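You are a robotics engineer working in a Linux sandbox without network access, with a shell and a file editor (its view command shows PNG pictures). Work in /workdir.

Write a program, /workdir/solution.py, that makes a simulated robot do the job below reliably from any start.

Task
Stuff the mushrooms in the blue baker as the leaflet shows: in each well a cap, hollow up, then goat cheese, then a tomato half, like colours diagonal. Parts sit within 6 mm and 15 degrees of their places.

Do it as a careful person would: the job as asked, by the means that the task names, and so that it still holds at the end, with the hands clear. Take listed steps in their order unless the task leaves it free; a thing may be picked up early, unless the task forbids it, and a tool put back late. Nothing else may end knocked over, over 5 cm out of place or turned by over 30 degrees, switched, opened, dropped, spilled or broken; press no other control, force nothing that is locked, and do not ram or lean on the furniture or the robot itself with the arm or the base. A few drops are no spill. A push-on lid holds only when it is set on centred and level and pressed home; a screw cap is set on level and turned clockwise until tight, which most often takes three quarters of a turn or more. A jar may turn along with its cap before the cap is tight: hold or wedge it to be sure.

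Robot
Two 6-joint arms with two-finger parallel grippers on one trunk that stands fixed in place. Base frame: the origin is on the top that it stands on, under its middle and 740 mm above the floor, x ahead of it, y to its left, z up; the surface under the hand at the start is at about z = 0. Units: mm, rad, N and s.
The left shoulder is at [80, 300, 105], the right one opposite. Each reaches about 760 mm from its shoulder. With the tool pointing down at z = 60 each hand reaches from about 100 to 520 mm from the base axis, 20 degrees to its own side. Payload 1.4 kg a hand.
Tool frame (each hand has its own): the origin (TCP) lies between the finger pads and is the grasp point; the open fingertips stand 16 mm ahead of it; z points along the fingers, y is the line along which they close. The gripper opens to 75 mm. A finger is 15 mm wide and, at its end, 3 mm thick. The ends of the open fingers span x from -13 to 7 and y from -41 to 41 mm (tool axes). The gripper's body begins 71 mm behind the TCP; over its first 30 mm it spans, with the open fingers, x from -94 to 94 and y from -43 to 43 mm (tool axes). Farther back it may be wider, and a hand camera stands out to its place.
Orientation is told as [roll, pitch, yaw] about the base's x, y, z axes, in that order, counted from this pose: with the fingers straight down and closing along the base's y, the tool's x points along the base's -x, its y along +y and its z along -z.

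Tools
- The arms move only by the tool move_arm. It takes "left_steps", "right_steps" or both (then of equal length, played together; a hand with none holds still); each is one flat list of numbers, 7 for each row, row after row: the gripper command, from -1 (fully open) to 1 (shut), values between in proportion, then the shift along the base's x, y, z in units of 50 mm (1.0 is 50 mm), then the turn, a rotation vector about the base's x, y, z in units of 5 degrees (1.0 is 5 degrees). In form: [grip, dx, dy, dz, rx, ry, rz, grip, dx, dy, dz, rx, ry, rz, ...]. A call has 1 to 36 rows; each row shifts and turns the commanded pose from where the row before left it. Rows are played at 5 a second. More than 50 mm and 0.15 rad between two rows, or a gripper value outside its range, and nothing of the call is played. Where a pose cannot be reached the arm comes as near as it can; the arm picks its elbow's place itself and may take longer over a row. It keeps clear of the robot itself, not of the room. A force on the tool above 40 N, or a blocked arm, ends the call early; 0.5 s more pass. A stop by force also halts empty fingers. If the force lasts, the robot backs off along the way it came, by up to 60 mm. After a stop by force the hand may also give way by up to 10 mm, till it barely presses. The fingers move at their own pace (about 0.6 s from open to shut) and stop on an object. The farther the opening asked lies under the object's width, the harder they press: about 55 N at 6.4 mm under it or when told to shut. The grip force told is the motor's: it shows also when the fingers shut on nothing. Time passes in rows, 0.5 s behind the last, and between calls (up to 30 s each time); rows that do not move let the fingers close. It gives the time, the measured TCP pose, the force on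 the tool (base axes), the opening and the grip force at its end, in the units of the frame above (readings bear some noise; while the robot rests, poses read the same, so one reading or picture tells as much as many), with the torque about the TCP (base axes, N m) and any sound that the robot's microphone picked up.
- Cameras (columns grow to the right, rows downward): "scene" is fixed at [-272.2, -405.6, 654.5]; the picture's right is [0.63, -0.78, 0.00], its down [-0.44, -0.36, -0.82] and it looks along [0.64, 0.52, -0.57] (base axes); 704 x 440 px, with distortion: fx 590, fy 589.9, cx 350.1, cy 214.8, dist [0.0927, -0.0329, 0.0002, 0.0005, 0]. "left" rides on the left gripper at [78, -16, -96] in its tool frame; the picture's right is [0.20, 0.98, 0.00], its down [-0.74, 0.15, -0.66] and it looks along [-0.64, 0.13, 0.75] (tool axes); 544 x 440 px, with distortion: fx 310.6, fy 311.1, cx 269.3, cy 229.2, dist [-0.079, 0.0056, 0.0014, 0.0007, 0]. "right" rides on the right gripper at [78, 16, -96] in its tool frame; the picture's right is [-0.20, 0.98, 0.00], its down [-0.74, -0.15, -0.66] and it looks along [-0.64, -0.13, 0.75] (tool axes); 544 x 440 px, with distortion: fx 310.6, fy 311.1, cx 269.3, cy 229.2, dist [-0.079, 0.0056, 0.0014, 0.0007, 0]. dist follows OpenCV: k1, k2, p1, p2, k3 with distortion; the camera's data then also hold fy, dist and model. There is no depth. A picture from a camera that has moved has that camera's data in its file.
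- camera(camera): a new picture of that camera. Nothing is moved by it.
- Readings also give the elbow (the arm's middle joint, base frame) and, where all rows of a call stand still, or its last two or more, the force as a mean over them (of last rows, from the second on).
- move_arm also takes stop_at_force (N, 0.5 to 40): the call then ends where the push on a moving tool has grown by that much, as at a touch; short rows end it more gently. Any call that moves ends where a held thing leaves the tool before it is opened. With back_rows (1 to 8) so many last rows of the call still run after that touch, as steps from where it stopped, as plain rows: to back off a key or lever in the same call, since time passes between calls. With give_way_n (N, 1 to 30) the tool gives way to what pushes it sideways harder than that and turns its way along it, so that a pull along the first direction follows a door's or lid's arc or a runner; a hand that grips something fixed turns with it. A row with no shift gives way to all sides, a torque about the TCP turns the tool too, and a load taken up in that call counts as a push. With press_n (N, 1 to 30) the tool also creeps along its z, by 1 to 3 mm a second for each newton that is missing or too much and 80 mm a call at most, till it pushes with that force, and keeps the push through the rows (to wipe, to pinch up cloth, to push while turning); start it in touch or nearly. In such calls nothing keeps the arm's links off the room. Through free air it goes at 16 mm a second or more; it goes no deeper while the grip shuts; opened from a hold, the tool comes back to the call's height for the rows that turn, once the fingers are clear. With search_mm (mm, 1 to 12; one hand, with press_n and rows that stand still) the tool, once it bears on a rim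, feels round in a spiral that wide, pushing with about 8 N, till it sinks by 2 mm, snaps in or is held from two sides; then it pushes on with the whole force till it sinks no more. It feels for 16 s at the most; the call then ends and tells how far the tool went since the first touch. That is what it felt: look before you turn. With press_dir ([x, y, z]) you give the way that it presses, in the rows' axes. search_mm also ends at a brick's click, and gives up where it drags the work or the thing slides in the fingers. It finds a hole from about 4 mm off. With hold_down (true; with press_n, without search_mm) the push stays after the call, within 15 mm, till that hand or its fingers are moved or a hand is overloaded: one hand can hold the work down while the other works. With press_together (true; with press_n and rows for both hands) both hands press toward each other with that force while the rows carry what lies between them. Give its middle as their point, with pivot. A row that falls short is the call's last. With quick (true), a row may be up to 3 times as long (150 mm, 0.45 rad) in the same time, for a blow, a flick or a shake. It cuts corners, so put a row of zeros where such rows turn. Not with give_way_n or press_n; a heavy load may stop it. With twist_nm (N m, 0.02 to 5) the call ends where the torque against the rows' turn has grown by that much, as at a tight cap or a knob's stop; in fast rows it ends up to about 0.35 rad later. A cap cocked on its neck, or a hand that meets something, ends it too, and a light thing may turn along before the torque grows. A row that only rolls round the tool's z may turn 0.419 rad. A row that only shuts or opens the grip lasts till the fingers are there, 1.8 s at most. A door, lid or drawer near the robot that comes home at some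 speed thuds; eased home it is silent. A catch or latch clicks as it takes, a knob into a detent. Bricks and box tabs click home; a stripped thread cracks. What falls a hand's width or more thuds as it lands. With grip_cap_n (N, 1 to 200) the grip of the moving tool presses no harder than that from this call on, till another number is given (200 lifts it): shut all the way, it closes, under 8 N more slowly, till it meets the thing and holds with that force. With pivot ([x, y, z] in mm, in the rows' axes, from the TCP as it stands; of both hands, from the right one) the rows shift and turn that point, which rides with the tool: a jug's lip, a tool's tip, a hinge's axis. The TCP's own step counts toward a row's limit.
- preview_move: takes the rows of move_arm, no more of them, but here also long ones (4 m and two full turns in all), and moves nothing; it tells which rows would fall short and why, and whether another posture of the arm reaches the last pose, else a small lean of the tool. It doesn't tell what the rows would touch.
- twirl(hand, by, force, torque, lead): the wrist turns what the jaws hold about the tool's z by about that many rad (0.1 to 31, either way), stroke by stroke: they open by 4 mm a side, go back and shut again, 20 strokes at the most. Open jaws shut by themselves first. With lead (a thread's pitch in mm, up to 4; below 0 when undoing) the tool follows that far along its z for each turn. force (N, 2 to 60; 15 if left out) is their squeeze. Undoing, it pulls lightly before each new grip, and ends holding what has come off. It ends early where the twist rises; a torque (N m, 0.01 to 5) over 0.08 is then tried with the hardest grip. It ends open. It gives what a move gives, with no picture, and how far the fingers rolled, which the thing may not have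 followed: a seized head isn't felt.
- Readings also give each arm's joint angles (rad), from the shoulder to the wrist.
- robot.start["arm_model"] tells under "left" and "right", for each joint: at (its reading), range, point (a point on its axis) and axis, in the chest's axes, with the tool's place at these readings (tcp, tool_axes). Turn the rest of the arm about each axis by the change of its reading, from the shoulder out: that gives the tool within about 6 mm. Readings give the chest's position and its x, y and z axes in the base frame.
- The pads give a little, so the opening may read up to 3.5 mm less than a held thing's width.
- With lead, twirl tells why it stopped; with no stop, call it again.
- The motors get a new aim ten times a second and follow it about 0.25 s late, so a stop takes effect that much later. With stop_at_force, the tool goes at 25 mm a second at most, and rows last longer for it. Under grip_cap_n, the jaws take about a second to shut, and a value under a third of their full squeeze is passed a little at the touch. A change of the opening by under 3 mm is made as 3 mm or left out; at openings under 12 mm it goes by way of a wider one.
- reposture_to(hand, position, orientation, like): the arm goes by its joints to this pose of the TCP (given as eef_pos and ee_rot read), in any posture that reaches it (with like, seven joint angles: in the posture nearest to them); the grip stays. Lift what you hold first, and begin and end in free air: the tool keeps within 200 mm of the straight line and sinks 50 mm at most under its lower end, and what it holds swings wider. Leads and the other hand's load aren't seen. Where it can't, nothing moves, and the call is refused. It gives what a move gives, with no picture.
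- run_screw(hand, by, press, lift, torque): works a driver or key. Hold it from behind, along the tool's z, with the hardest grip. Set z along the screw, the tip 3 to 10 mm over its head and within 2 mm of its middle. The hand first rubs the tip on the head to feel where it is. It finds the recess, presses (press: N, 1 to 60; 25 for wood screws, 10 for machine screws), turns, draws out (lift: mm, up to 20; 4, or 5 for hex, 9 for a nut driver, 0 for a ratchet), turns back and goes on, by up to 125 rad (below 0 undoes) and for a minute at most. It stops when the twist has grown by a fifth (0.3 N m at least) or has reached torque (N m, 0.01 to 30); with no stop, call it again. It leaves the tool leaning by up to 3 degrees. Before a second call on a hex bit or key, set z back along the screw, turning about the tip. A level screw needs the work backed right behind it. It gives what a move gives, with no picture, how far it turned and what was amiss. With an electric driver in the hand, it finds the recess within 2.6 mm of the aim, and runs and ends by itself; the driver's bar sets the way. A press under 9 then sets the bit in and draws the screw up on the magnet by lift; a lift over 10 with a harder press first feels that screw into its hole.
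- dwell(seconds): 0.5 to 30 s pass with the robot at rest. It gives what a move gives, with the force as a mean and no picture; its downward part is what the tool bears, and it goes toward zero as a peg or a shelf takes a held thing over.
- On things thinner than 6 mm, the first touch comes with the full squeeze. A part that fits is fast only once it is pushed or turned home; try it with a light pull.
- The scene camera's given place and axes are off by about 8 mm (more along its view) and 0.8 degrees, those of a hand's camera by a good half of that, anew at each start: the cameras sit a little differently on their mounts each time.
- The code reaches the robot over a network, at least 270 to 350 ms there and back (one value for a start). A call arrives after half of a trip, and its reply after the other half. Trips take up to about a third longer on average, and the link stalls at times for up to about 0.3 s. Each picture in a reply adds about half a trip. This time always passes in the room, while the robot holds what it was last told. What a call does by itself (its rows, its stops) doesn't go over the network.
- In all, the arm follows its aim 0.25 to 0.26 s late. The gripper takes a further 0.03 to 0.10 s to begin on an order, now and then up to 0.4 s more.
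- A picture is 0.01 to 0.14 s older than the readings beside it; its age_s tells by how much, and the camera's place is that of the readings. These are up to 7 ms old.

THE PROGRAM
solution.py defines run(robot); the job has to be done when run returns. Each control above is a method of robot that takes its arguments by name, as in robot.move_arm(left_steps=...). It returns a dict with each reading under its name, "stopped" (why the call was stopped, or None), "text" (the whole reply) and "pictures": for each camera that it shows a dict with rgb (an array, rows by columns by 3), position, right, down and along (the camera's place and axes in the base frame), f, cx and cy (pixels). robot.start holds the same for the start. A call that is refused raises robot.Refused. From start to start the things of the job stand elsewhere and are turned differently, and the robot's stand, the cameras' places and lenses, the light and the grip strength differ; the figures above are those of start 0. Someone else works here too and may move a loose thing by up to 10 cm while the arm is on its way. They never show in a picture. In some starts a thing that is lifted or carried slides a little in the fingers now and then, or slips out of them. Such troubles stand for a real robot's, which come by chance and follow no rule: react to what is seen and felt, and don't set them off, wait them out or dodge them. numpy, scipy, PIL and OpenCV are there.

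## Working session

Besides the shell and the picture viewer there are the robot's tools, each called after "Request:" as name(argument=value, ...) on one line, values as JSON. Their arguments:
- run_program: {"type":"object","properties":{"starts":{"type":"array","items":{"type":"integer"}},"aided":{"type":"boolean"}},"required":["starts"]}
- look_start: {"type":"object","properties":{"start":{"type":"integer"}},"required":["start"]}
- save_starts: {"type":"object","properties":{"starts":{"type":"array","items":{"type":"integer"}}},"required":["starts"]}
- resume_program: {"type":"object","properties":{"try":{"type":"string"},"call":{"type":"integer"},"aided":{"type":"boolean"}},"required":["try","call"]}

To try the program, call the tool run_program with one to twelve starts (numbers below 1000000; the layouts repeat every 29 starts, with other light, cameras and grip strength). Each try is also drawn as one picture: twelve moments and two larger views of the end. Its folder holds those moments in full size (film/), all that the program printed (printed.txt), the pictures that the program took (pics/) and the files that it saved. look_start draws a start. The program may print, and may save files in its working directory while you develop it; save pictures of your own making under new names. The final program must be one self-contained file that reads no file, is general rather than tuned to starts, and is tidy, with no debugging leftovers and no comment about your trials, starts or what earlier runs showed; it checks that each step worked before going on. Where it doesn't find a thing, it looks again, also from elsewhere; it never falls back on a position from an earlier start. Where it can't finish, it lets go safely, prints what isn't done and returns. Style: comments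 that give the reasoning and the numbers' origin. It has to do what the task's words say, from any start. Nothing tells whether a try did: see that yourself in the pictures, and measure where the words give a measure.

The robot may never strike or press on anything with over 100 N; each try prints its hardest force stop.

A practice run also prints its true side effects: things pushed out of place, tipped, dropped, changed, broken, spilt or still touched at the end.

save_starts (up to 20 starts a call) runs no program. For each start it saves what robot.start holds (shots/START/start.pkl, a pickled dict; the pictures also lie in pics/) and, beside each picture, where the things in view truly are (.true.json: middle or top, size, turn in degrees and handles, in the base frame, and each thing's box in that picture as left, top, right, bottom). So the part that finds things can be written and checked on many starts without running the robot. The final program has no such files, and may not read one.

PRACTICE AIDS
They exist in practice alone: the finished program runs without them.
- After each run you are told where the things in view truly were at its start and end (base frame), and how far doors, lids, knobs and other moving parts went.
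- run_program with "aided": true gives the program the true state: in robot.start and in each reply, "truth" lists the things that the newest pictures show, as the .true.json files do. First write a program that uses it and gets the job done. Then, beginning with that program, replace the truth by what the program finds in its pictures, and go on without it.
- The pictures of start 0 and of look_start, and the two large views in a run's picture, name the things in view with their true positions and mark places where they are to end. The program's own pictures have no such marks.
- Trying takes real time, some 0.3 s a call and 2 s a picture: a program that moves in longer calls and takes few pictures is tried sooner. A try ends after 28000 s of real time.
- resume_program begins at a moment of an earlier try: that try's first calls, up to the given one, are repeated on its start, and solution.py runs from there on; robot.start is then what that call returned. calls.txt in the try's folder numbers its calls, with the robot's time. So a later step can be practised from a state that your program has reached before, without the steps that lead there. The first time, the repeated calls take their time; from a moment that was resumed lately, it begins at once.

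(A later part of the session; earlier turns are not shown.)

Request:
run_program(starts=[56,46,51,58,59,60], aided=true)

```text
start 56: the program ran to its end; ended at 719 s after 472 calls; force stops 0; side effects: none; picture: runs/022_start56/film.png
truly, at the start (base frame, mm): blue mushroom baker middle [362.0, 167.0, 8.0], turned -91.0 degrees; mushroom cap middle [394.0, 286.0, 18.0], turned 115.0 degrees; goat cheese round middle [227.0, -79.0, 17.0], turned 40.0 degrees; red tomato half middle [342.0, -128.0, 11.0], turned -180.0 degrees; mushroom cap middle [277.0, 313.0, 24.0], turned -4.0 degrees; goat cheese round middle [268.0, -139.0, 10.0], turned 172.0 degrees; yellow tomato half middle [210.0, 201.0, 11.0], turned 84.0 degrees; mushroom cap middle [168.0, 296.0, 12.0], turned 97.0 degrees; goat cheese round middle [560.0, -78.0, 10.0], turned 170.0 degrees; yellow tomato half middle [316.0, 33.0, 18.0], turned -114.0 degrees; goat cheese round middle [400.0, 27.0, 17.0], turned 103.0 degrees; red tomato half middle [448.0, -162.0, 11.0], turned 178.0 degrees; yellow probe lead middle [377.0, -289.0, 2.0]; red-tied lamb shank middle [393.0, -387.0, 32.0], turned 0.0 degrees; red probe lead middle [377.0, -209.0, 2.0]; small maple board middle [330.0, 388.0, 6.0], turned -90.0 degrees
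truly, at the end (base frame, mm): blue mushroom baker middle [362.0, 167.0, 8.0], turned -91.0 degrees; mushroom cap middle [321.0, 209.0, 18.0], turned 126.0 degrees; goat cheese round middle [321.0, 125.0, 31.0], turned 54.0 degrees; red tomato half middle [405.0, 206.0, 52.0], turned -151.0 degrees; mushroom cap middle [320.0, 126.0, 18.0], turned -64.0 degrees; goat cheese round middle [406.0, 207.0, 31.0], turned -143.0 degrees; yellow tomato half middle [403.0, 122.0, 52.0], turned 83.0 degrees; mushroom cap middle [405.0, 207.0, 18.0], turned 140.0 degrees; goat cheese round middle [321.0, 209.0, 31.0], turned -145.0 degrees; yellow tomato half middle [321.0, 209.0, 52.0], turned -54.0 degrees; mushroom cap middle [403.0, 124.0, 18.0], turned -104.0 degrees; goat cheese round middle [404.0, 124.0, 31.0], turned 102.0 degrees; red tomato half middle [321.0, 125.0, 52.0], turned -153.0 degrees; yellow probe middle [247.0, -310.0, 6.0], turned 90.0 degrees; small maple board middle [330.0, 388.0, 6.0], turned -90.0 degrees; red-tied lamb shank middle [393.0, -387.0, 32.0], turned 0.0 degrees
All four mushrooms are stuffed.
cpu 36 views 118

start 46: the program ran to its end; ended at 733 s after 464 calls; force stops 0; side effects: none; picture: runs/022_start46/film.png
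truly, at the start (base frame, mm): blue mushroom baker middle [330.0, 280.0, 8.0], turned -90.0 degrees; mushroom cap middle [135.0, 415.0, 12.0], turned 45.0 degrees; goat cheese round middle [501.0, -29.0, 10.0], turned 85.0 degrees; red tomato half middle [442.0, 81.0, 18.0], turned -123.0 degrees; mushroom cap middle [435.0, 209.0, 16.0], turned -70.0 degrees; yellow tomato half middle [384.0, 105.0, 18.0], turned 122.0 degrees; mushroom cap middle [115.0, 497.0, 18.0], turned -68.0 degrees; goat cheese round middle [384.0, -40.0, 10.0], turned 60.0 degrees; yellow tomato half middle [280.0, 128.0, 18.0], turned -96.0 degrees; mushroom cap middle [331.0, 480.0, 24.0], turned 0.0 degrees; goat cheese round middle [170.0, 275.0, 10.0], turned -124.0 degrees; red tomato half middle [92.0, 21.0, 11.0], turned -125.0 degrees; red-tied lamb shank middle [393.0, -287.0, 32.0], turned 0.0 degrees; yellow-tied lamb shank middle [393.0, -355.0, 32.0], turned 0.0 degrees; roasting tin middle [390.0, -390.0, 14.0], turned -90.0 degrees; green-tied lamb shank middle [393.0, -423.0, 32.0], turned 0.0 degrees
truly, at the end (base frame, mm): blue mushroom baker middle [330.0, 280.0, 8.0], turned -90.0 degrees; mushroom cap middle [288.0, 322.0, 18.0], turned 46.0 degrees; goat cheese round middle [370.0, 323.0, 31.0], turned -16.0 degrees; red tomato half middle [370.0, 322.0, 52.0], turned -78.0 degrees; mushroom cap middle [373.0, 239.0, 18.0], turned -39.0 degrees; goat cheese round middle [287.0, 238.0, 31.0], turned 9.0 degrees; yellow tomato half middle [287.0, 322.0, 52.0], turned -179.0 degrees; mushroom cap middle [287.0, 237.0, 18.0], turned 127.0 degrees; goat cheese round middle [373.0, 238.0, 31.0], turned 89.0 degrees; yellow tomato half middle [372.0, 238.0, 52.0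], turned -65.0 degrees; mushroom cap middle [370.0, 322.0, 18.0], turned -14.0 degrees; goat cheese round middle [287.0, 322.0, 31.0], turned -124.0 degrees; red tomato half middle [288.0, 237.0, 52.0], turned 100.0 degrees; oven thermometer middle [232.0, -390.0, 16.0], turned -90.0 degrees; yellow-tied lamb shank middle [393.0, -355.0, 32.0], turned 0.0 degrees; green-tied lamb shank middle [393.0, -423.0, 32.0], turned 0.0 degrees
SB the cheese wasn't seen where it lay; SB stopped in row 4 (left hand): the held thing; All four mushrooms are stuffed.
cpu 39 views 117

start 51: the program ran to its end; ended at 790 s after 538 calls; force stops 0; side effects: none; picture: runs/022_start51/film.png
truly, at the start (base frame, mm): blue mushroom baker middle [330.0, 180.0, 8.0], turned -90.0 degrees; mushroom cap middle [453.0, 313.0, 18.0], turned -78.0 degrees; goat cheese round middle [293.0, 56.0, 17.0], turned -68.0 degrees; red tomato half middle [383.0, -55.0, 18.0], turned -11.0 degrees; mushroom cap middle [161.0, 199.0, 12.0], turned -34.0 degrees; goat cheese round middle [461.0, 24.0, 17.0], turned -149.0 degrees; yellow tomato half middle [332.0, -137.0, 11.0], turned 104.0 degrees; mushroom cap middle [174.0, 287.0, 12.0], turned 10.0 degrees; goat cheese round middle [271.0, -119.0, 10.0], turned 1.0 degrees; yellow tomato half middle [155.0, 124.0, 11.0], turned -73.0 degrees; mushroom cap middle [365.0, 528.0, 12.0], turned -26.0 degrees; goat cheese round middle [401.0, -161.0, 10.0], turned -67.0 degrees; red tomato half middle [72.0, 38.0, 11.0], turned -180.0 degrees; yellow probe lead middle [377.0, -289.0, 2.0]; red-tied lamb shank middle [393.0, -387.0, 32.0], turned 0.0 degrees; red probe lead middle [377.0, -209.0, 2.0]
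truly, at the end (base frame, mm): blue mushroom baker middle [330.0, 180.0, 8.0], turned -90.0 degrees; mushroom cap middle [374.0, 137.0, 18.0], turned -85.0 degrees; goat cheese round middle [288.0, 136.0, 31.0], turned -68.0 degrees; red tomato half middle [372.0, 221.0, 52.0], turned 19.0 degrees; mushroom cap middle [289.0, 137.0, 18.0], turned -4.0 degrees; goat cheese round middle [374.0, 137.0, 31.0], turned -117.0 degrees; yellow tomato half middle [373.0, 135.0, 52.0], turned 120.0 degrees; mushroom cap middle [288.0, 222.0, 18.0], turned 11.0 degrees; goat cheese round middle [373.0, 220.0, 31.0], turned 61.0 degrees; yellow tomato half middle [288.0, 223.0, 52.0], turned -164.0 degrees; mushroom cap middle [372.0, 221.0, 18.0], turned 64.0 degrees; goat cheese round middle [289.0, 222.0, 31.0], turned -37.0 degrees; red tomato half middle [289.0, 139.0, 52.0], turned 121.0 degrees; yellow probe middle [247.0, -310.0, 6.0], turned 90.0 degrees; small maple board middle [330.0, 388.0, 6.0], turned -90.0 degrees; red-tied lamb shank middle [393.0, -387.0, 32.0], turned 0.0 degrees
SB the cheese wasn't seen where it lay; SB the yellow wasn't seen where it lay; SB the yellow wasn't seen where it lay; All four mushrooms are stuffed.
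cpu 43 views 134

start 58: the program ran to its end; ended at 717 s after 476 calls; force stops 0; side effects: none; picture: runs/022_start58/film.png
truly, at the start (base frame, mm): blue mushroom baker middle [356.0, 181.0, 8.0], turned -87.0 degrees; mushroom cap middle [364.0, 439.0, 24.0], turned 50.0 degrees; goat cheese round middle [532.0, -106.0, 10.0], turned -98.0 degrees; red tomato half middle [448.0, -17.0, 18.0], turned -127.0 degrees; mushroom cap middle [261.0, 85.0, 14.0], turned -138.0 degrees; goat cheese round middle [107.0, 53.0, 10.0], turned -102.0 degrees; yellow tomato half middle [340.0, -43.0, 18.0], turned 143.0 degrees; mushroom cap middle [207.0, 387.0, 24.0], turned 135.0 degrees; goat cheese round middle [327.0, -147.0, 10.0], turned 169.0 degrees; yellow tomato half middle [196.0, -104.0, 11.0], turned 0.0 degrees; mushroom cap middle [398.0, 65.0, 16.0], turned 149.0 degrees; goat cheese round middle [121.0, 181.0, 10.0], turned 51.0 degrees; red tomato half middle [241.0, -133.0, 11.0], turned 82.0 degrees; yellow probe lead middle [377.0, -289.0, 2.0]; red-tied lamb shank middle [393.0, -387.0, 32.0], turned 0.0 degrees; red probe lead middle [377.0, -209.0, 2.0]
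truly, at the end (base frame, mm): blue mushroom baker middle [356.0, 181.0, 8.0], turned -87.0 degrees; mushroom cap middle [400.0, 141.0, 18.0], turned -21.0 degrees; goat cheese round middle [311.0, 221.0, 31.0], turned 9.0 degrees; red tomato half middle [394.0, 227.0, 52.0], turned -94.0 degrees; mushroom cap middle [317.0, 138.0, 18.0], turned -151.0 degrees; goat cheese round middle [400.0, 141.0, 31.0], turned 5.0 degrees; yellow tomato half middle [400.0, 143.0, 52.0], turned 160.0 degrees; mushroom cap middle [395.0, 224.0, 18.0], turned 108.0 degrees; goat cheese round middle [395.0, 225.0, 31.0], turned -159.0 degrees; yellow tomato half middle [311.0, 221.0, 52.0], turned 32.0 degrees; mushroom cap middle [311.0, 221.0, 18.0], turned 151.0 degrees; goat cheese round middle [317.0, 137.0, 31.0], turned 113.0 degrees; red tomato half middle [317.0, 137.0, 52.0], turned 115.0 degrees; yellow probe middle [247.0, -310.0, 6.0], turned 90.0 degrees; small maple board middle [257.0, 421.0, 6.0], turned -82.0 degrees; red-tied lamb shank middle [393.0, -387.0, 32.0], turned 0.0 degrees
SB the fingers don't get round the yellow; All four mushrooms are stuffed.
cpu 39 views 125

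start 59: the program ran to its end; ended at 832 s after 543 calls; force stops 0; side effects: none; picture: runs/022_start59/film.png
truly, at the start (base frame, mm): blue mushroom baker middle [354.0, 116.0, 8.0], turned -86.0 degrees; mushroom cap middle [204.0, 231.0, 12.0], turned 24.0 degrees; goat cheese round middle [385.0, -237.0, 10.0], turned -178.0 degrees; red tomato half middle [94.0, -109.0, 11.0], turned -74.0 degrees; mushroom cap middle [167.0, 48.0, 12.0], turned 127.0 degrees; goat cheese round middle [468.0, -225.0, 10.0], turned -149.0 degrees; yellow tomato half middle [367.0, -42.0, 18.0], turned -168.0 degrees; mushroom cap middle [193.0, 325.0, 12.0], turned 136.0 degrees; goat cheese round middle [111.0, -53.0, 10.0], turned 59.0 degrees; yellow tomato half middle [424.0, -104.0, 18.0], turned -18.0 degrees; mushroom cap middle [380.0, 281.0, 24.0], turned -139.0 degrees; goat cheese round middle [241.0, -196.0, 14.0], turned 74.0 degrees; red tomato half middle [472.0, -58.0, 18.0], turned -168.0 degrees; red probe lead middle [377.0, -309.0, 2.0]; small maple board middle [338.0, 324.0, 6.0], turned -86.0 degrees; yellow probe lead middle [377.0, -389.0, 2.0]
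truly, at the end (base frame, mm): blue mushroom baker middle [354.0, 116.0, 8.0], turned -86.0 degrees; mushroom cap middle [310.0, 156.0, 18.0], turned -3.0 degrees; goat cheese round middle [398.0, 81.0, 31.0], turned 167.0 degrees; red tomato half middle [393.0, 160.0, 52.0], turned -9.0 degrees; mushroom cap middle [316.0, 71.0, 18.0], turned 117.0 degrees; goat cheese round middle [310.0, 156.0, 31.0], turned -115.0 degrees; yellow tomato half middle [399.0, 80.0, 52.0], turned -165.0 degrees; mushroom cap middle [392.0, 160.0, 18.0], turned -126.0 degrees; goat cheese round middle [316.0, 72.0, 31.0], turned 109.0 degrees; yellow tomato half middle [310.0, 157.0, 52.0], turned 2.0 degrees; mushroom cap middle [399.0, 78.0, 18.0], turned -109.0 degrees; goat cheese round middle [393.0, 162.0, 31.0], turned 108.0 degrees; red tomato half middle [316.0, 73.0, 52.0], turned -135.0 degrees; yellow plug middle [231.0, -370.0, 6.0], turned 90.0 degrees; red probe middle [247.0, -330.0, 6.0], turned 90.0 degrees; yellow probe middle [247.0, -410.0, 6.0], turned 90.0 degrees
SB the cap wasn't seen where it lay; SB the cap wasn't seen where it lay; SB the cheese wasn't seen where it lay; SB stopped in row 1 (right hand): the held thin; All four mushrooms are stuffed.
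cpu 42 views 133

start 60: the program ran to its end; ended at 745 s after 514 calls; force stops 0; side effects: none; picture: runs/022_start60/film.png
truly, at the start (base frame, mm): blue mushroom baker middle [354.0, 73.0, 8.0], turned -89.0 degrees; mushroom cap middle [314.0, 426.0, 12.0], turned -153.0 degrees; goat cheese round middle [466.0, -196.0, 15.0], turned -100.0 degrees; red tomato half middle [208.0, -118.0, 18.0], turned 2.0 degrees; mushroom cap middle [351.0, 209.0, 24.0], turned -2.0 degrees; goat cheese round middle [310.0, -247.0, 10.0], turned -175.0 degrees; yellow tomato half middle [137.0, 25.0, 11.0], turned 78.0 degrees; mushroom cap middle [221.0, 406.0, 12.0], turned -167.0 degrees; goat cheese round middle [116.0, -99.0, 10.0], turned 165.0 degrees; yellow tomato half middle [302.0, -115.0, 18.0], turned -83.0 degrees; mushroom cap middle [211.0, 141.0, 12.0], turned -135.0 degrees; goat cheese round middle [367.0, -136.0, 17.0], turned -87.0 degrees; red tomato half middle [276.0, -60.0, 18.0], turned -85.0 degrees; red probe lead middle [377.0, -309.0, 2.0]; small maple board middle [330.0, 288.0, 6.0], turned -90.0 degrees; yellow probe lead middle [377.0, -389.0, 2.0]
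truly, at the end (base frame, mm): blue mushroom baker middle [354.0, 73.0, 8.0], turned -89.0 degrees; mushroom cap middle [313.0, 30.0, 18.0], turned 104.0 degrees; goat cheese round middle [396.0, 32.0, 31.0], turned -67.0 degrees; red tomato half middle [396.0, 114.0, 52.0], turned 48.0 degrees; mushroom cap middle [311.0, 114.0, 18.0], turned -1.0 degrees; goat cheese round middle [396.0, 115.0, 31.0], turned -82.0 degrees; yellow tomato half middle [396.0, 30.0, 52.0], turned 125.0 degrees; mushroom cap middle [395.0, 32.0, 18.0], turned 89.0 degrees; goat cheese round middle [313.0, 112.0, 31.0], turned -147.0 degrees; yellow tomato half middle [312.0, 113.0, 52.0], turned -67.0 degrees; mushroom cap middle [395.0, 115.0, 18.0], turned -90.0 degrees; goat cheese round middle [314.0, 29.0, 31.0], turned -70.0 degrees; red tomato half middle [313.0, 30.0, 52.0], turned -69.0 degrees; yellow plug middle [231.0, -370.0, 6.0], turned 90.0 degrees; red probe middle [247.0, -330.0, 6.0], turned 90.0 degrees; yellow probe middle [247.0, -410.0, 6.0], turned 90.0 degrees
All four mushrooms are stuffed.
cpu 36 views 126
```

```bash
cd /workdir; wc -l src/*.py; ls runs
```

```text
    8 src/00_head.py
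   74 src/10_geometry.py
  127 src/20_view.py
  184 src/30_arm.py
  171 src/40_baker.py
   94 src/50_parts.py
  186 src/55_find.py
  110 src/60_room.py
  188 src/62_table.py
  521 src/70_job.py
 1663 total
002_start1
004_start0
005_start0
006_start1
006_start19
006_start2
007_start0
008_start1
009_start0
009_start14
010_start14
010_start33
010_start38
010_start41
010_start44
010_start46
010_start50
010_start53
011_start14
012_start26
012_start3
013_start26
013_start3
014_start23
014_start32
015_start23
016_start23
017_start25
017_start28
018_start26
018_start3
019_start25
019_start26
020_start43
020_start50
020_start54
020_start56
021_start50
021_start53
021_start54
021_start56
022_start46
022_start51
022_start56
022_start58
022_start59
022_start60
```

```bash
cd /workdir; cat src/00_head.py src/10_geometry.py src/20_view.py src/30_arm.py
```

```text
"""Stuff four mushroom caps in the blue baker."""
import cv2
import numpy as np
from numpy.linalg import inv, norm
from scipy.ndimage import uniform_filter
from scipy.spatial.transform import Rotation


# ---------------------------------------------------------------- geometry
# Poses are 4 x 4 matrices, and most helpers also take whole arrays of them.

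def turn(axis, angle):
    """The turn by an angle about the x, y or z axis (0, 1 or 2)."""
    angle = np.asarray(angle, float)
    i, j = (axis + 1) % 3, (axis + 2) % 3
    pose = np.tile(np.eye(4), angle.shape + (1, 1))
    pose[..., i, i] = pose[..., j, j] = np.cos(angle)
    pose[..., j, i], pose[..., i, j] = np.sin(angle), -np.sin(angle)
    return pose


def shift(vector):
    vector = np.asarray(vector, float)
    pose = np.tile(np.eye(4), vector.shape[:-1] + (1, 1))
    pose[..., :3, 3] = vector
    return pose


def nudge(six):
    """The pose made of a shift and a rotation vector."""
    pose = shift(six[:3])
    pose[:3, :3] = cv2.Rodrigues(np.array(six[3:], float))[0]
    return pose


def carry(pose, points):
    """Points given in a pose's own axes, in the axes round it."""
    return points @ np.swapaxes(pose[..., :3, :3], -1, -2) + pose[..., None, :3, 3]


def unit(vectors):
    return vectors / np.maximum(norm(vectors, axis=-1, keepdims=True), 1e-9)


def circle(count):
    """Unit vectors evenly round the z axis."""
    angle = np.arange(count) * 2 * np.pi / count
    return np.stack([np.cos(angle), np.sin(angle), 0 * angle], -1)


def lean(pose):
    """The angle between a pose's z axis and the plumb line, in degrees."""
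    return np.degrees(np.arccos(np.clip(abs(pose[..., 2, 2]), 0, 1)))


def apart(a, b):
    """The distance between two poses as seen from above."""
    return norm(a[..., :2, 3] - b[..., :2, 3], axis=-1)


def to_segment(points, a, b):
    """The distance of points from the line between a and b."""
    along = np.clip(((points - a) * (b - a)).sum(-1) / ((b - a) ** 2).sum(-1), 0, 1)
    return norm(points - a - along[..., None] * (b - a), axis=-1)


def refine(misfit, x, spread, noise, rounds=4):
    """Least squares that ignores outliers, for unknowns expected within `spread` of zero.

    Misfits well over `noise` lose their say (Cauchy weights). Neighbouring edge
    points share their errors, so each counts as a fifth of a measurement.
    """
    spread = np.asarray(spread, float)
    for _ in range(rounds):
        now = misfit(x)
        slope = np.stack([(misfit(x + 1e-3 * step) - now) / 1e-3 for step in np.diag(spread)])
        weighted = slope * 0.2 / (noise ** 2 + now ** 2)
        x = x - spread * np.linalg.solve(weighted @ slope.T + np.eye(len(x)),
                                         weighted @ now + x / spread)
    return x


# ---------------------------------------------------------------- pictures

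# A finger's outline as its hand's camera sees it (tool axes, y from the pad's face):
# down the back edge, across the tip and up the outer front edge, which has a kink.
FINGER_OUTLINE = np.array([[-42.6, 0.6, -31.9], [-4.2, -1.1, 12.3], [7.3, -0.8, 13.8],
                           [8.1, 1.8, 13.9], [8.7, 6.3, -13.7], [7.1, 37.3, -84.6]])
BODY_ROW = 335      # the gripper's body fills the picture from about here down


def finger_outline(gap, side):
    return (FINGER_OUTLINE + [0, gap / 2, 0]) * [1, side, 1]


def told_pose(picture):
    """Where the robot believes the camera to be."""
    pose = shift(picture["position"])
    axes = np.transpose([picture["right"], picture["down"], picture["along"]])
    pose[:3, :3] = Rotation.from_matrix(axes).as_matrix()
    return pose


class View:
    """A picture of a hand's camera, with the arm's posture when it was taken."""

    def __init__(self, arm, picture):
        self.arm, self.rgb, self.gap = arm, picture["rgb"], arm.gap
        self.soft = cv2.GaussianBlur(self.rgb.astype(np.float32), (0, 0), 0.8)
        # In log colours a shadow is a mere offset; the 8 calms the grain in the dark.
        self.logs = np.log(self.soft + 8)
        self.focal = np.array([picture["f"], picture["fy"]])
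        self.centre = np.array([picture["cx"], picture["cy"]])
        self.dist = np.array(picture["dist"], float)
        self.joints = arm.joints

    @property
    def tool(self):
        return self.arm.true_pose(self.joints)

    @property
    def camera(self):
        return self.tool @ self.arm.mount()

    @property
    def eye(self):
        return self.camera[:3, 3]

    @property
    def wood(self):
        """The log colour of the table, the warmest thing that fills much of any view."""
        colours = self.logs[self.clear() > 0][::7]
        warmth = colours[:, 0] - colours[:, 2]
        return np.median(colours[warmth >= np.percentile(warmth, 70)], 0)

    def project(self, points, camera=None):
        """Pixels of points; what lies far outside the lens's field stays outside the picture."""
        camera = self.camera if camera is None else camera
        local = (points - camera[:3, 3]) @ camera[:3, :3]
        xy = local[..., :2] / np.maximum(local[..., 2:], 0.4 * norm(local, axis=-1, keepdims=True))
        k1, k2, p1, p2, k3 = self.dist
        r2 = np.minimum((xy ** 2).sum(-1, keepdims=True), 1.8)      # 1.8 is just past the corners
        bent = xy * (1 + r2 * (k1 + r2 * (k2 + r2 * k3)) + 2 * xy @ [[p2], [p1]]) + r2 * [p2, p1]
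        return bent * self.focal + self.centre

    def clear(self, things=()):
        """1 where the picture shows the room, 0 where the hand or these point sets hide it."""
        mask = np.ones(self.rgb.shape[:2], np.uint8)
        for side in (-1, 1):
            pixels = self.project(finger_outline(self.gap, side), self.arm.mount())
            down = [[pixels[-1, 0], len(mask)], [pixels[0, 0], len(mask)]]
            cv2.fillPoly(mask, [np.vstack([pixels, down]).round().astype(np.int32)], 0)
        mask[BODY_ROW:] = 0
        for points in things:
            cv2.fillConvexPoly(mask, cv2.convexHull(self.project(points).astype(np.int32)), 0)
        return cv2.erode(mask, np.ones((5, 5)))

    def from_above(self, image, xs, ys, z):
        """An image laid out on the level z (rows along x), and where that is in sight."""
        x, y = np.meshgrid(xs, ys, indexing="ij")
        pixels = self.project(np.stack([x, y, np.full(x.shape, z)], -1))
        return sample(image, pixels), sample(self.clear(), pixels) > 0

    def across(self, points, tangents, camera=None):
        """Pixels of edge points, and the picture's directions square to the edge."""
        pixels = self.project(points, camera)
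        along = unit(self.project(points + 0.1 * tangents, camera) - pixels)
        return pixels, along[:, ::-1] * [-1, 1]


def sample(image, pixels):
    """An image's values at a 2D array of pixels; zero outside it."""
    return cv2.remap(image, np.ascontiguousarray(pixels, np.float32), None, cv2.INTER_LINEAR)


def disc(radius):
    return cv2.getStructuringElement(cv2.MORPH_ELLIPSE, (2 * round(radius) + 1,) * 2)


def scan_lines(pixels, normals, reach):
    """Short lines of pixels across an edge, in half-pixel steps, and these steps."""
    steps = np.arange(-reach - 1, reach + 1.1, 0.5)
    return pixels[:, None] + normals[:, None] * steps[:, None], steps


def peaks(values, steps):
    """For each row: at which step it peaks (by a parabola through the best three), and how high."""
    best = values[:, 1:-1].argmax(1) + 1
    before, top, after = (values[np.arange(len(best)), best + k] for k in (-1, 0, 1))
    fine = (before - after) / np.minimum(before - 2 * top + after, -1e-9)
    return steps[best] + 0.25 * np.clip(fine, -2, 2), top


def rise(values):
    """The slope along scan lines, per pixel."""
    return cv2.GaussianBlur(np.gradient(values, 0.5, axis=1), (5, 1), 1)


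class Edges:
    """Points of a model, each with the place and direction of the edge found for it."""

    def __init__(self, view, points, pixels, normals):
        self.view, self.points, self.pixels, self.normals = view, points, pixels, normals

    def misfit(self, pose, camera):
        seen = self.view.project(carry(pose, self.points), camera)
        return ((seen - self.pixels) * self.normals).sum(1)


# ---------------------------------------------------------------- the arms

# The arm's build, from robot.start["arm_model"]. Its joints are: swivel, shoulder,
# elbow, wrist pitch (these three in one upright plane), wrist swing and roll.
SHOULDER_OUT, SHOULDER_UP = 20.0, 105.0
UPPER_ARM, FOREARM, FOREARM_BEND, WRIST_LINK = 264.0, 252.24, 0.2402, 74.0
WRIST_TO_TCP = np.array([44.0, 0.0, 166.3])
# The swivel is kept from facing backward, and the elbow 0.2 rad short of straight.
JOINTS_LOW = np.array([-2.0, -1.536, 0.44, -1.536, -1.536, -2.059])
JOINTS_HIGH = np.array([2.0, 2.059, 3.054, 1.536, 1.536, 2.059])
TOOL_DOWN = np.diag([-1.0, 1.0, -1.0, 1.0])
FULL_OPENING = 75.0

# What makes the readings wrong, and by about how much: the six joints' zeros, the
# TCP's place at rest, the hand's seat on the wrist and the camera's seat on the hand.
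ZEROS, ARM_SHIFT, HAND_SHIFT = slice(0, 6), slice(6, 9), slice(9, 12)
CAMERA_SHIFT, CAMERA_TURN = slice(12, 15), slice(15, 18)
ERROR_SPREAD = np.repeat([0.01, 0.04, 3.0, 2.5, 4.5, 0.008], 3)


class Setback(Exception):
    """A step did not work out; the job looks at the table and tries again."""


class Arm:
    """One arm. Joint angles are as read; poses are true ones, as far as `error` is known."""

    def __init__(self, robot, side):
        self.robot, self.side = robot, side
        self.sign = 1 if side == "left" else -1
        self.foot = np.array([60.0, 300.0 * self.sign, 0.0])
        self.read(robot.start)
        self.told_mount = inv(self.read_pose) @ told_pose(robot.start["pictures"][side])
        self.rest = self.joints
        self.error = np.zeros(len(ERROR_SPREAD))
        self.opening = FULL_OPENING     # as ordered
        self.load = None                # the part in the fingers, with its pose in tool axes

    def read(self, reply):
        pose = shift(reply[self.side + "_eef_pos"])
        pose[:3, :3] = Rotation.from_euler("xyz", reply[self.side + "_ee_rot"]).as_matrix()
        self.read_pose, self.gap = pose @ TOOL_DOWN, reply[self.side + "_finger_gap"]

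    @property
    def width(self):
        """The widest that the fingers stand during the next move."""
        return max(self.gap, self.opening)

    @property
    def joints(self):
        return self.inverse(self.read_pose)

    @property
    def pose(self):
        return self.true_pose(self.joints)

    def links(self, joints):
        """The poses of the shoulder, the elbow, the wrist's pitch and swing joints and the tool."""
        swivel, lift, bend, pitch, swing, roll = np.moveaxis(joints, -1, 0)
        shoulder = shift(self.foot) @ turn(2, swivel) @ shift([SHOULDER_OUT, 0, SHOULDER_UP])
        elbow = shoulder @ turn(1, lift) @ shift([0, 0, UPPER_ARM])
        wrist = elbow @ turn(1, bend - FOREARM_BEND) @ shift([0, 0, FOREARM])
        hand = wrist @ turn(1, pitch + FOREARM_BEND - np.pi) @ shift([0, 0, -WRIST_LINK])
        tool = hand @ turn(0, swing) @ turn(2, roll) @ TOOL_DOWN @ shift(WRIST_TO_TCP)
        return shoulder, elbow, wrist, hand, tool

    def inverse(self, pose):
        """The joint angles for a pose; beyond the arm's reach the elbow comes out straight."""
        x, y, z = np.moveaxis((pose @ shift(-WRIST_TO_TCP))[..., :3, 3] - self.foot, -1, 0)
        swivel = np.arctan2(y, x)
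        m = turn(2, -swivel) @ pose @ TOOL_DOWN
        pitch = np.arctan2(m[..., 0, 2], m[..., 2, 2])
        swing = -np.arcsin(np.clip(m[..., 1, 2], -1, 1))
        roll = np.arctan2(m[..., 1, 0], m[..., 1, 1])
        out = np.hypot(x, y) + WRIST_LINK * np.sin(pitch) - SHOULDER_OUT
        up = z + WRIST_LINK * np.cos(pitch) - SHOULDER_UP
        cosine = (out ** 2 + up ** 2 - UPPER_ARM ** 2 - FOREARM ** 2) / (2 * UPPER_ARM * FOREARM)
        bend = np.arccos(np.clip(cosine, -1, 1))
        lift = np.arctan2(out, up) - np.arctan2(FOREARM * np.sin(bend),
                                                UPPER_ARM + FOREARM * np.cos(bend))
        bend = bend + FOREARM_BEND
        return np.stack([swivel, lift, bend, pitch + np.pi - lift - bend, swing, roll], -1)

    def arm_shift(self, error):
        """The readings are nearly right at rest, whatever the zeros; this shift makes them so."""
        read, true = self.links(np.array([self.rest, self.rest + error[ZEROS]]))[-1]
        return error[ARM_SHIFT] + (read - true @ shift(error[HAND_SHIFT]))[:3, 3]

    def true_pose(self, joints, error=None):
        error = self.error if error is None else error
        tool = self.links(joints + error[ZEROS])[-1]
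        return shift(self.arm_shift(error)) @ tool @ shift(error[HAND_SHIFT])

    def joints_for(self, pose):
        tool = shift(-self.arm_shift(self.error)) @ pose @ shift(-self.error[HAND_SHIFT])
        return self.inverse(tool) - self.error[ZEROS]

    def mount(self, error=None):
        """The camera's true pose in tool axes."""
        error = self.error if error is None else error
        return shift(error[CAMERA_SHIFT]) @ self.told_mount @ nudge([0, 0, 0, *error[CAMERA_TURN]])

    def slant(self, poses, point):
        """By how many degrees off the plumb line the camera sees a point from these tool poses."""
        return np.degrees(np.arccos(unit((poses @ self.mount())[..., :3, 3] - point)[..., 2]))

    def joint_room(self, joints):
        """How far the nearest joint is from its end, by the reading or in truth."""
        both = np.stack([joints, joints + self.error[ZEROS]])
        return np.minimum(both - JOINTS_LOW, JOINTS_HIGH - both).min((0, -1))

    def rows(self, path):
        """Rows that lead from the measured pose through these joint angles.

        Counting from the measured pose makes each call take out the lag left by the last.
        """
        poses = np.concatenate([[self.read_pose], self.links(np.array(path))[-1]])
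        turns = Rotation.from_matrix((poses[1:] @ inv(poses[:-1]))[:, :3, :3]).as_rotvec()
        grip = np.full(len(turns), 1 - 2 * self.opening / FULL_OPENING)
        return np.c_[grip, np.diff(poses[:, :3, 3], axis=0) / 50, turns / np.radians(5)]

    def play(self, rows, **options):
        for first in range(0, len(rows), 36):
            steps = {self.side + "_steps": rows[first:first + 36].ravel().tolist()}
            reply = self.robot.move_arm(**steps, **options)
            self.read(reply)
            if reply["stopped"]:
                raise Setback(reply["stopped"])

    def follow(self, path, stride=40.0, **options):
        """Play a densely sampled path in rows of `stride` mm at most (and 0.13 of 0.15 rad)."""
        path = np.vstack([self.joints, path])
        rows = self.rows(path[1:])
        size = np.maximum(norm(rows[:, 1:4], axis=1) * 50 / stride,
                          norm(rows[:, 4:], axis=1) * np.radians(5) / 0.13)
        done = np.r_[0, np.cumsum(size)]
        marks = np.linspace(0, done[-1], int(done[-1]) + 2)[1:]
        path = np.stack([np.interp(marks, done, angles) for angles in path.T], -1)
        self.play(self.rows(path), **options)

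    def slide(self, goal, stride=15.0, **options):
        """Go a short way in a straight line."""
        start = self.pose
        twist = Rotation.from_matrix((inv(start) @ goal)[:3, :3]).as_rotvec()
        poses = [shift(t * (goal - start)[:3, 3]) @ start @ nudge([0, 0, 0, *(t * twist)])
                 for t in np.linspace(0, 1, 13)[1:]]
        self.follow(self.joints_for(np.array(poses)), stride, **options)

    def settle(self, goal):
        """Friction leaves the tool a few mm off; some small steps more take that out.

        Gives what is left. Each step down adds to the push if the tool already
        bears on something, so they add up to 3 mm at most.
        """
        push = 3.0
        for _ in range(6):
            miss = (goal - self.pose)[:3, 3]
            down = np.clip(-miss[2], 0, push)
            if norm(miss[:2]) < 0.8 and down < 0.8 and miss[2] < 1.2:
                break
            push -= down
            self.slide(shift([0, 0, max(-miss[2], 0) - down]) @ goal)
        return (goal - self.pose)[:3, 3]

    def is_allowed(self, path):
        """Whether the robot's own guard against self-collision lets this path through."""
        steps = {self.side + "_steps": self.rows(path).ravel().tolist()}
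        return self.side + " hand would fall short" not in self.robot.preview_move(**steps)["text"]

    def set_opening(self, opening):
        self.opening = opening
        self.play(np.array([[1 - 2 * opening / FULL_OPENING, 0, 0, 0, 0, 0, 0]]))

    def shut(self, force):
        """Close on a part. A gentle grip takes up to two seconds, which are ten rows."""
        self.opening = 0
        self.play(np.tile([1.0, 0, 0, 0, 0, 0, 0], (10, 1)), grip_cap_n=force)

    def look(self):
        picture = self.robot.camera(camera=self.side)["pictures"][self.side]
        # The arm settles by up to 1 mm after a move's reading; the picture tells where to.
        self.read_pose = told_pose(picture) @ inv(self.told_mount)
        return View(self, picture)
```

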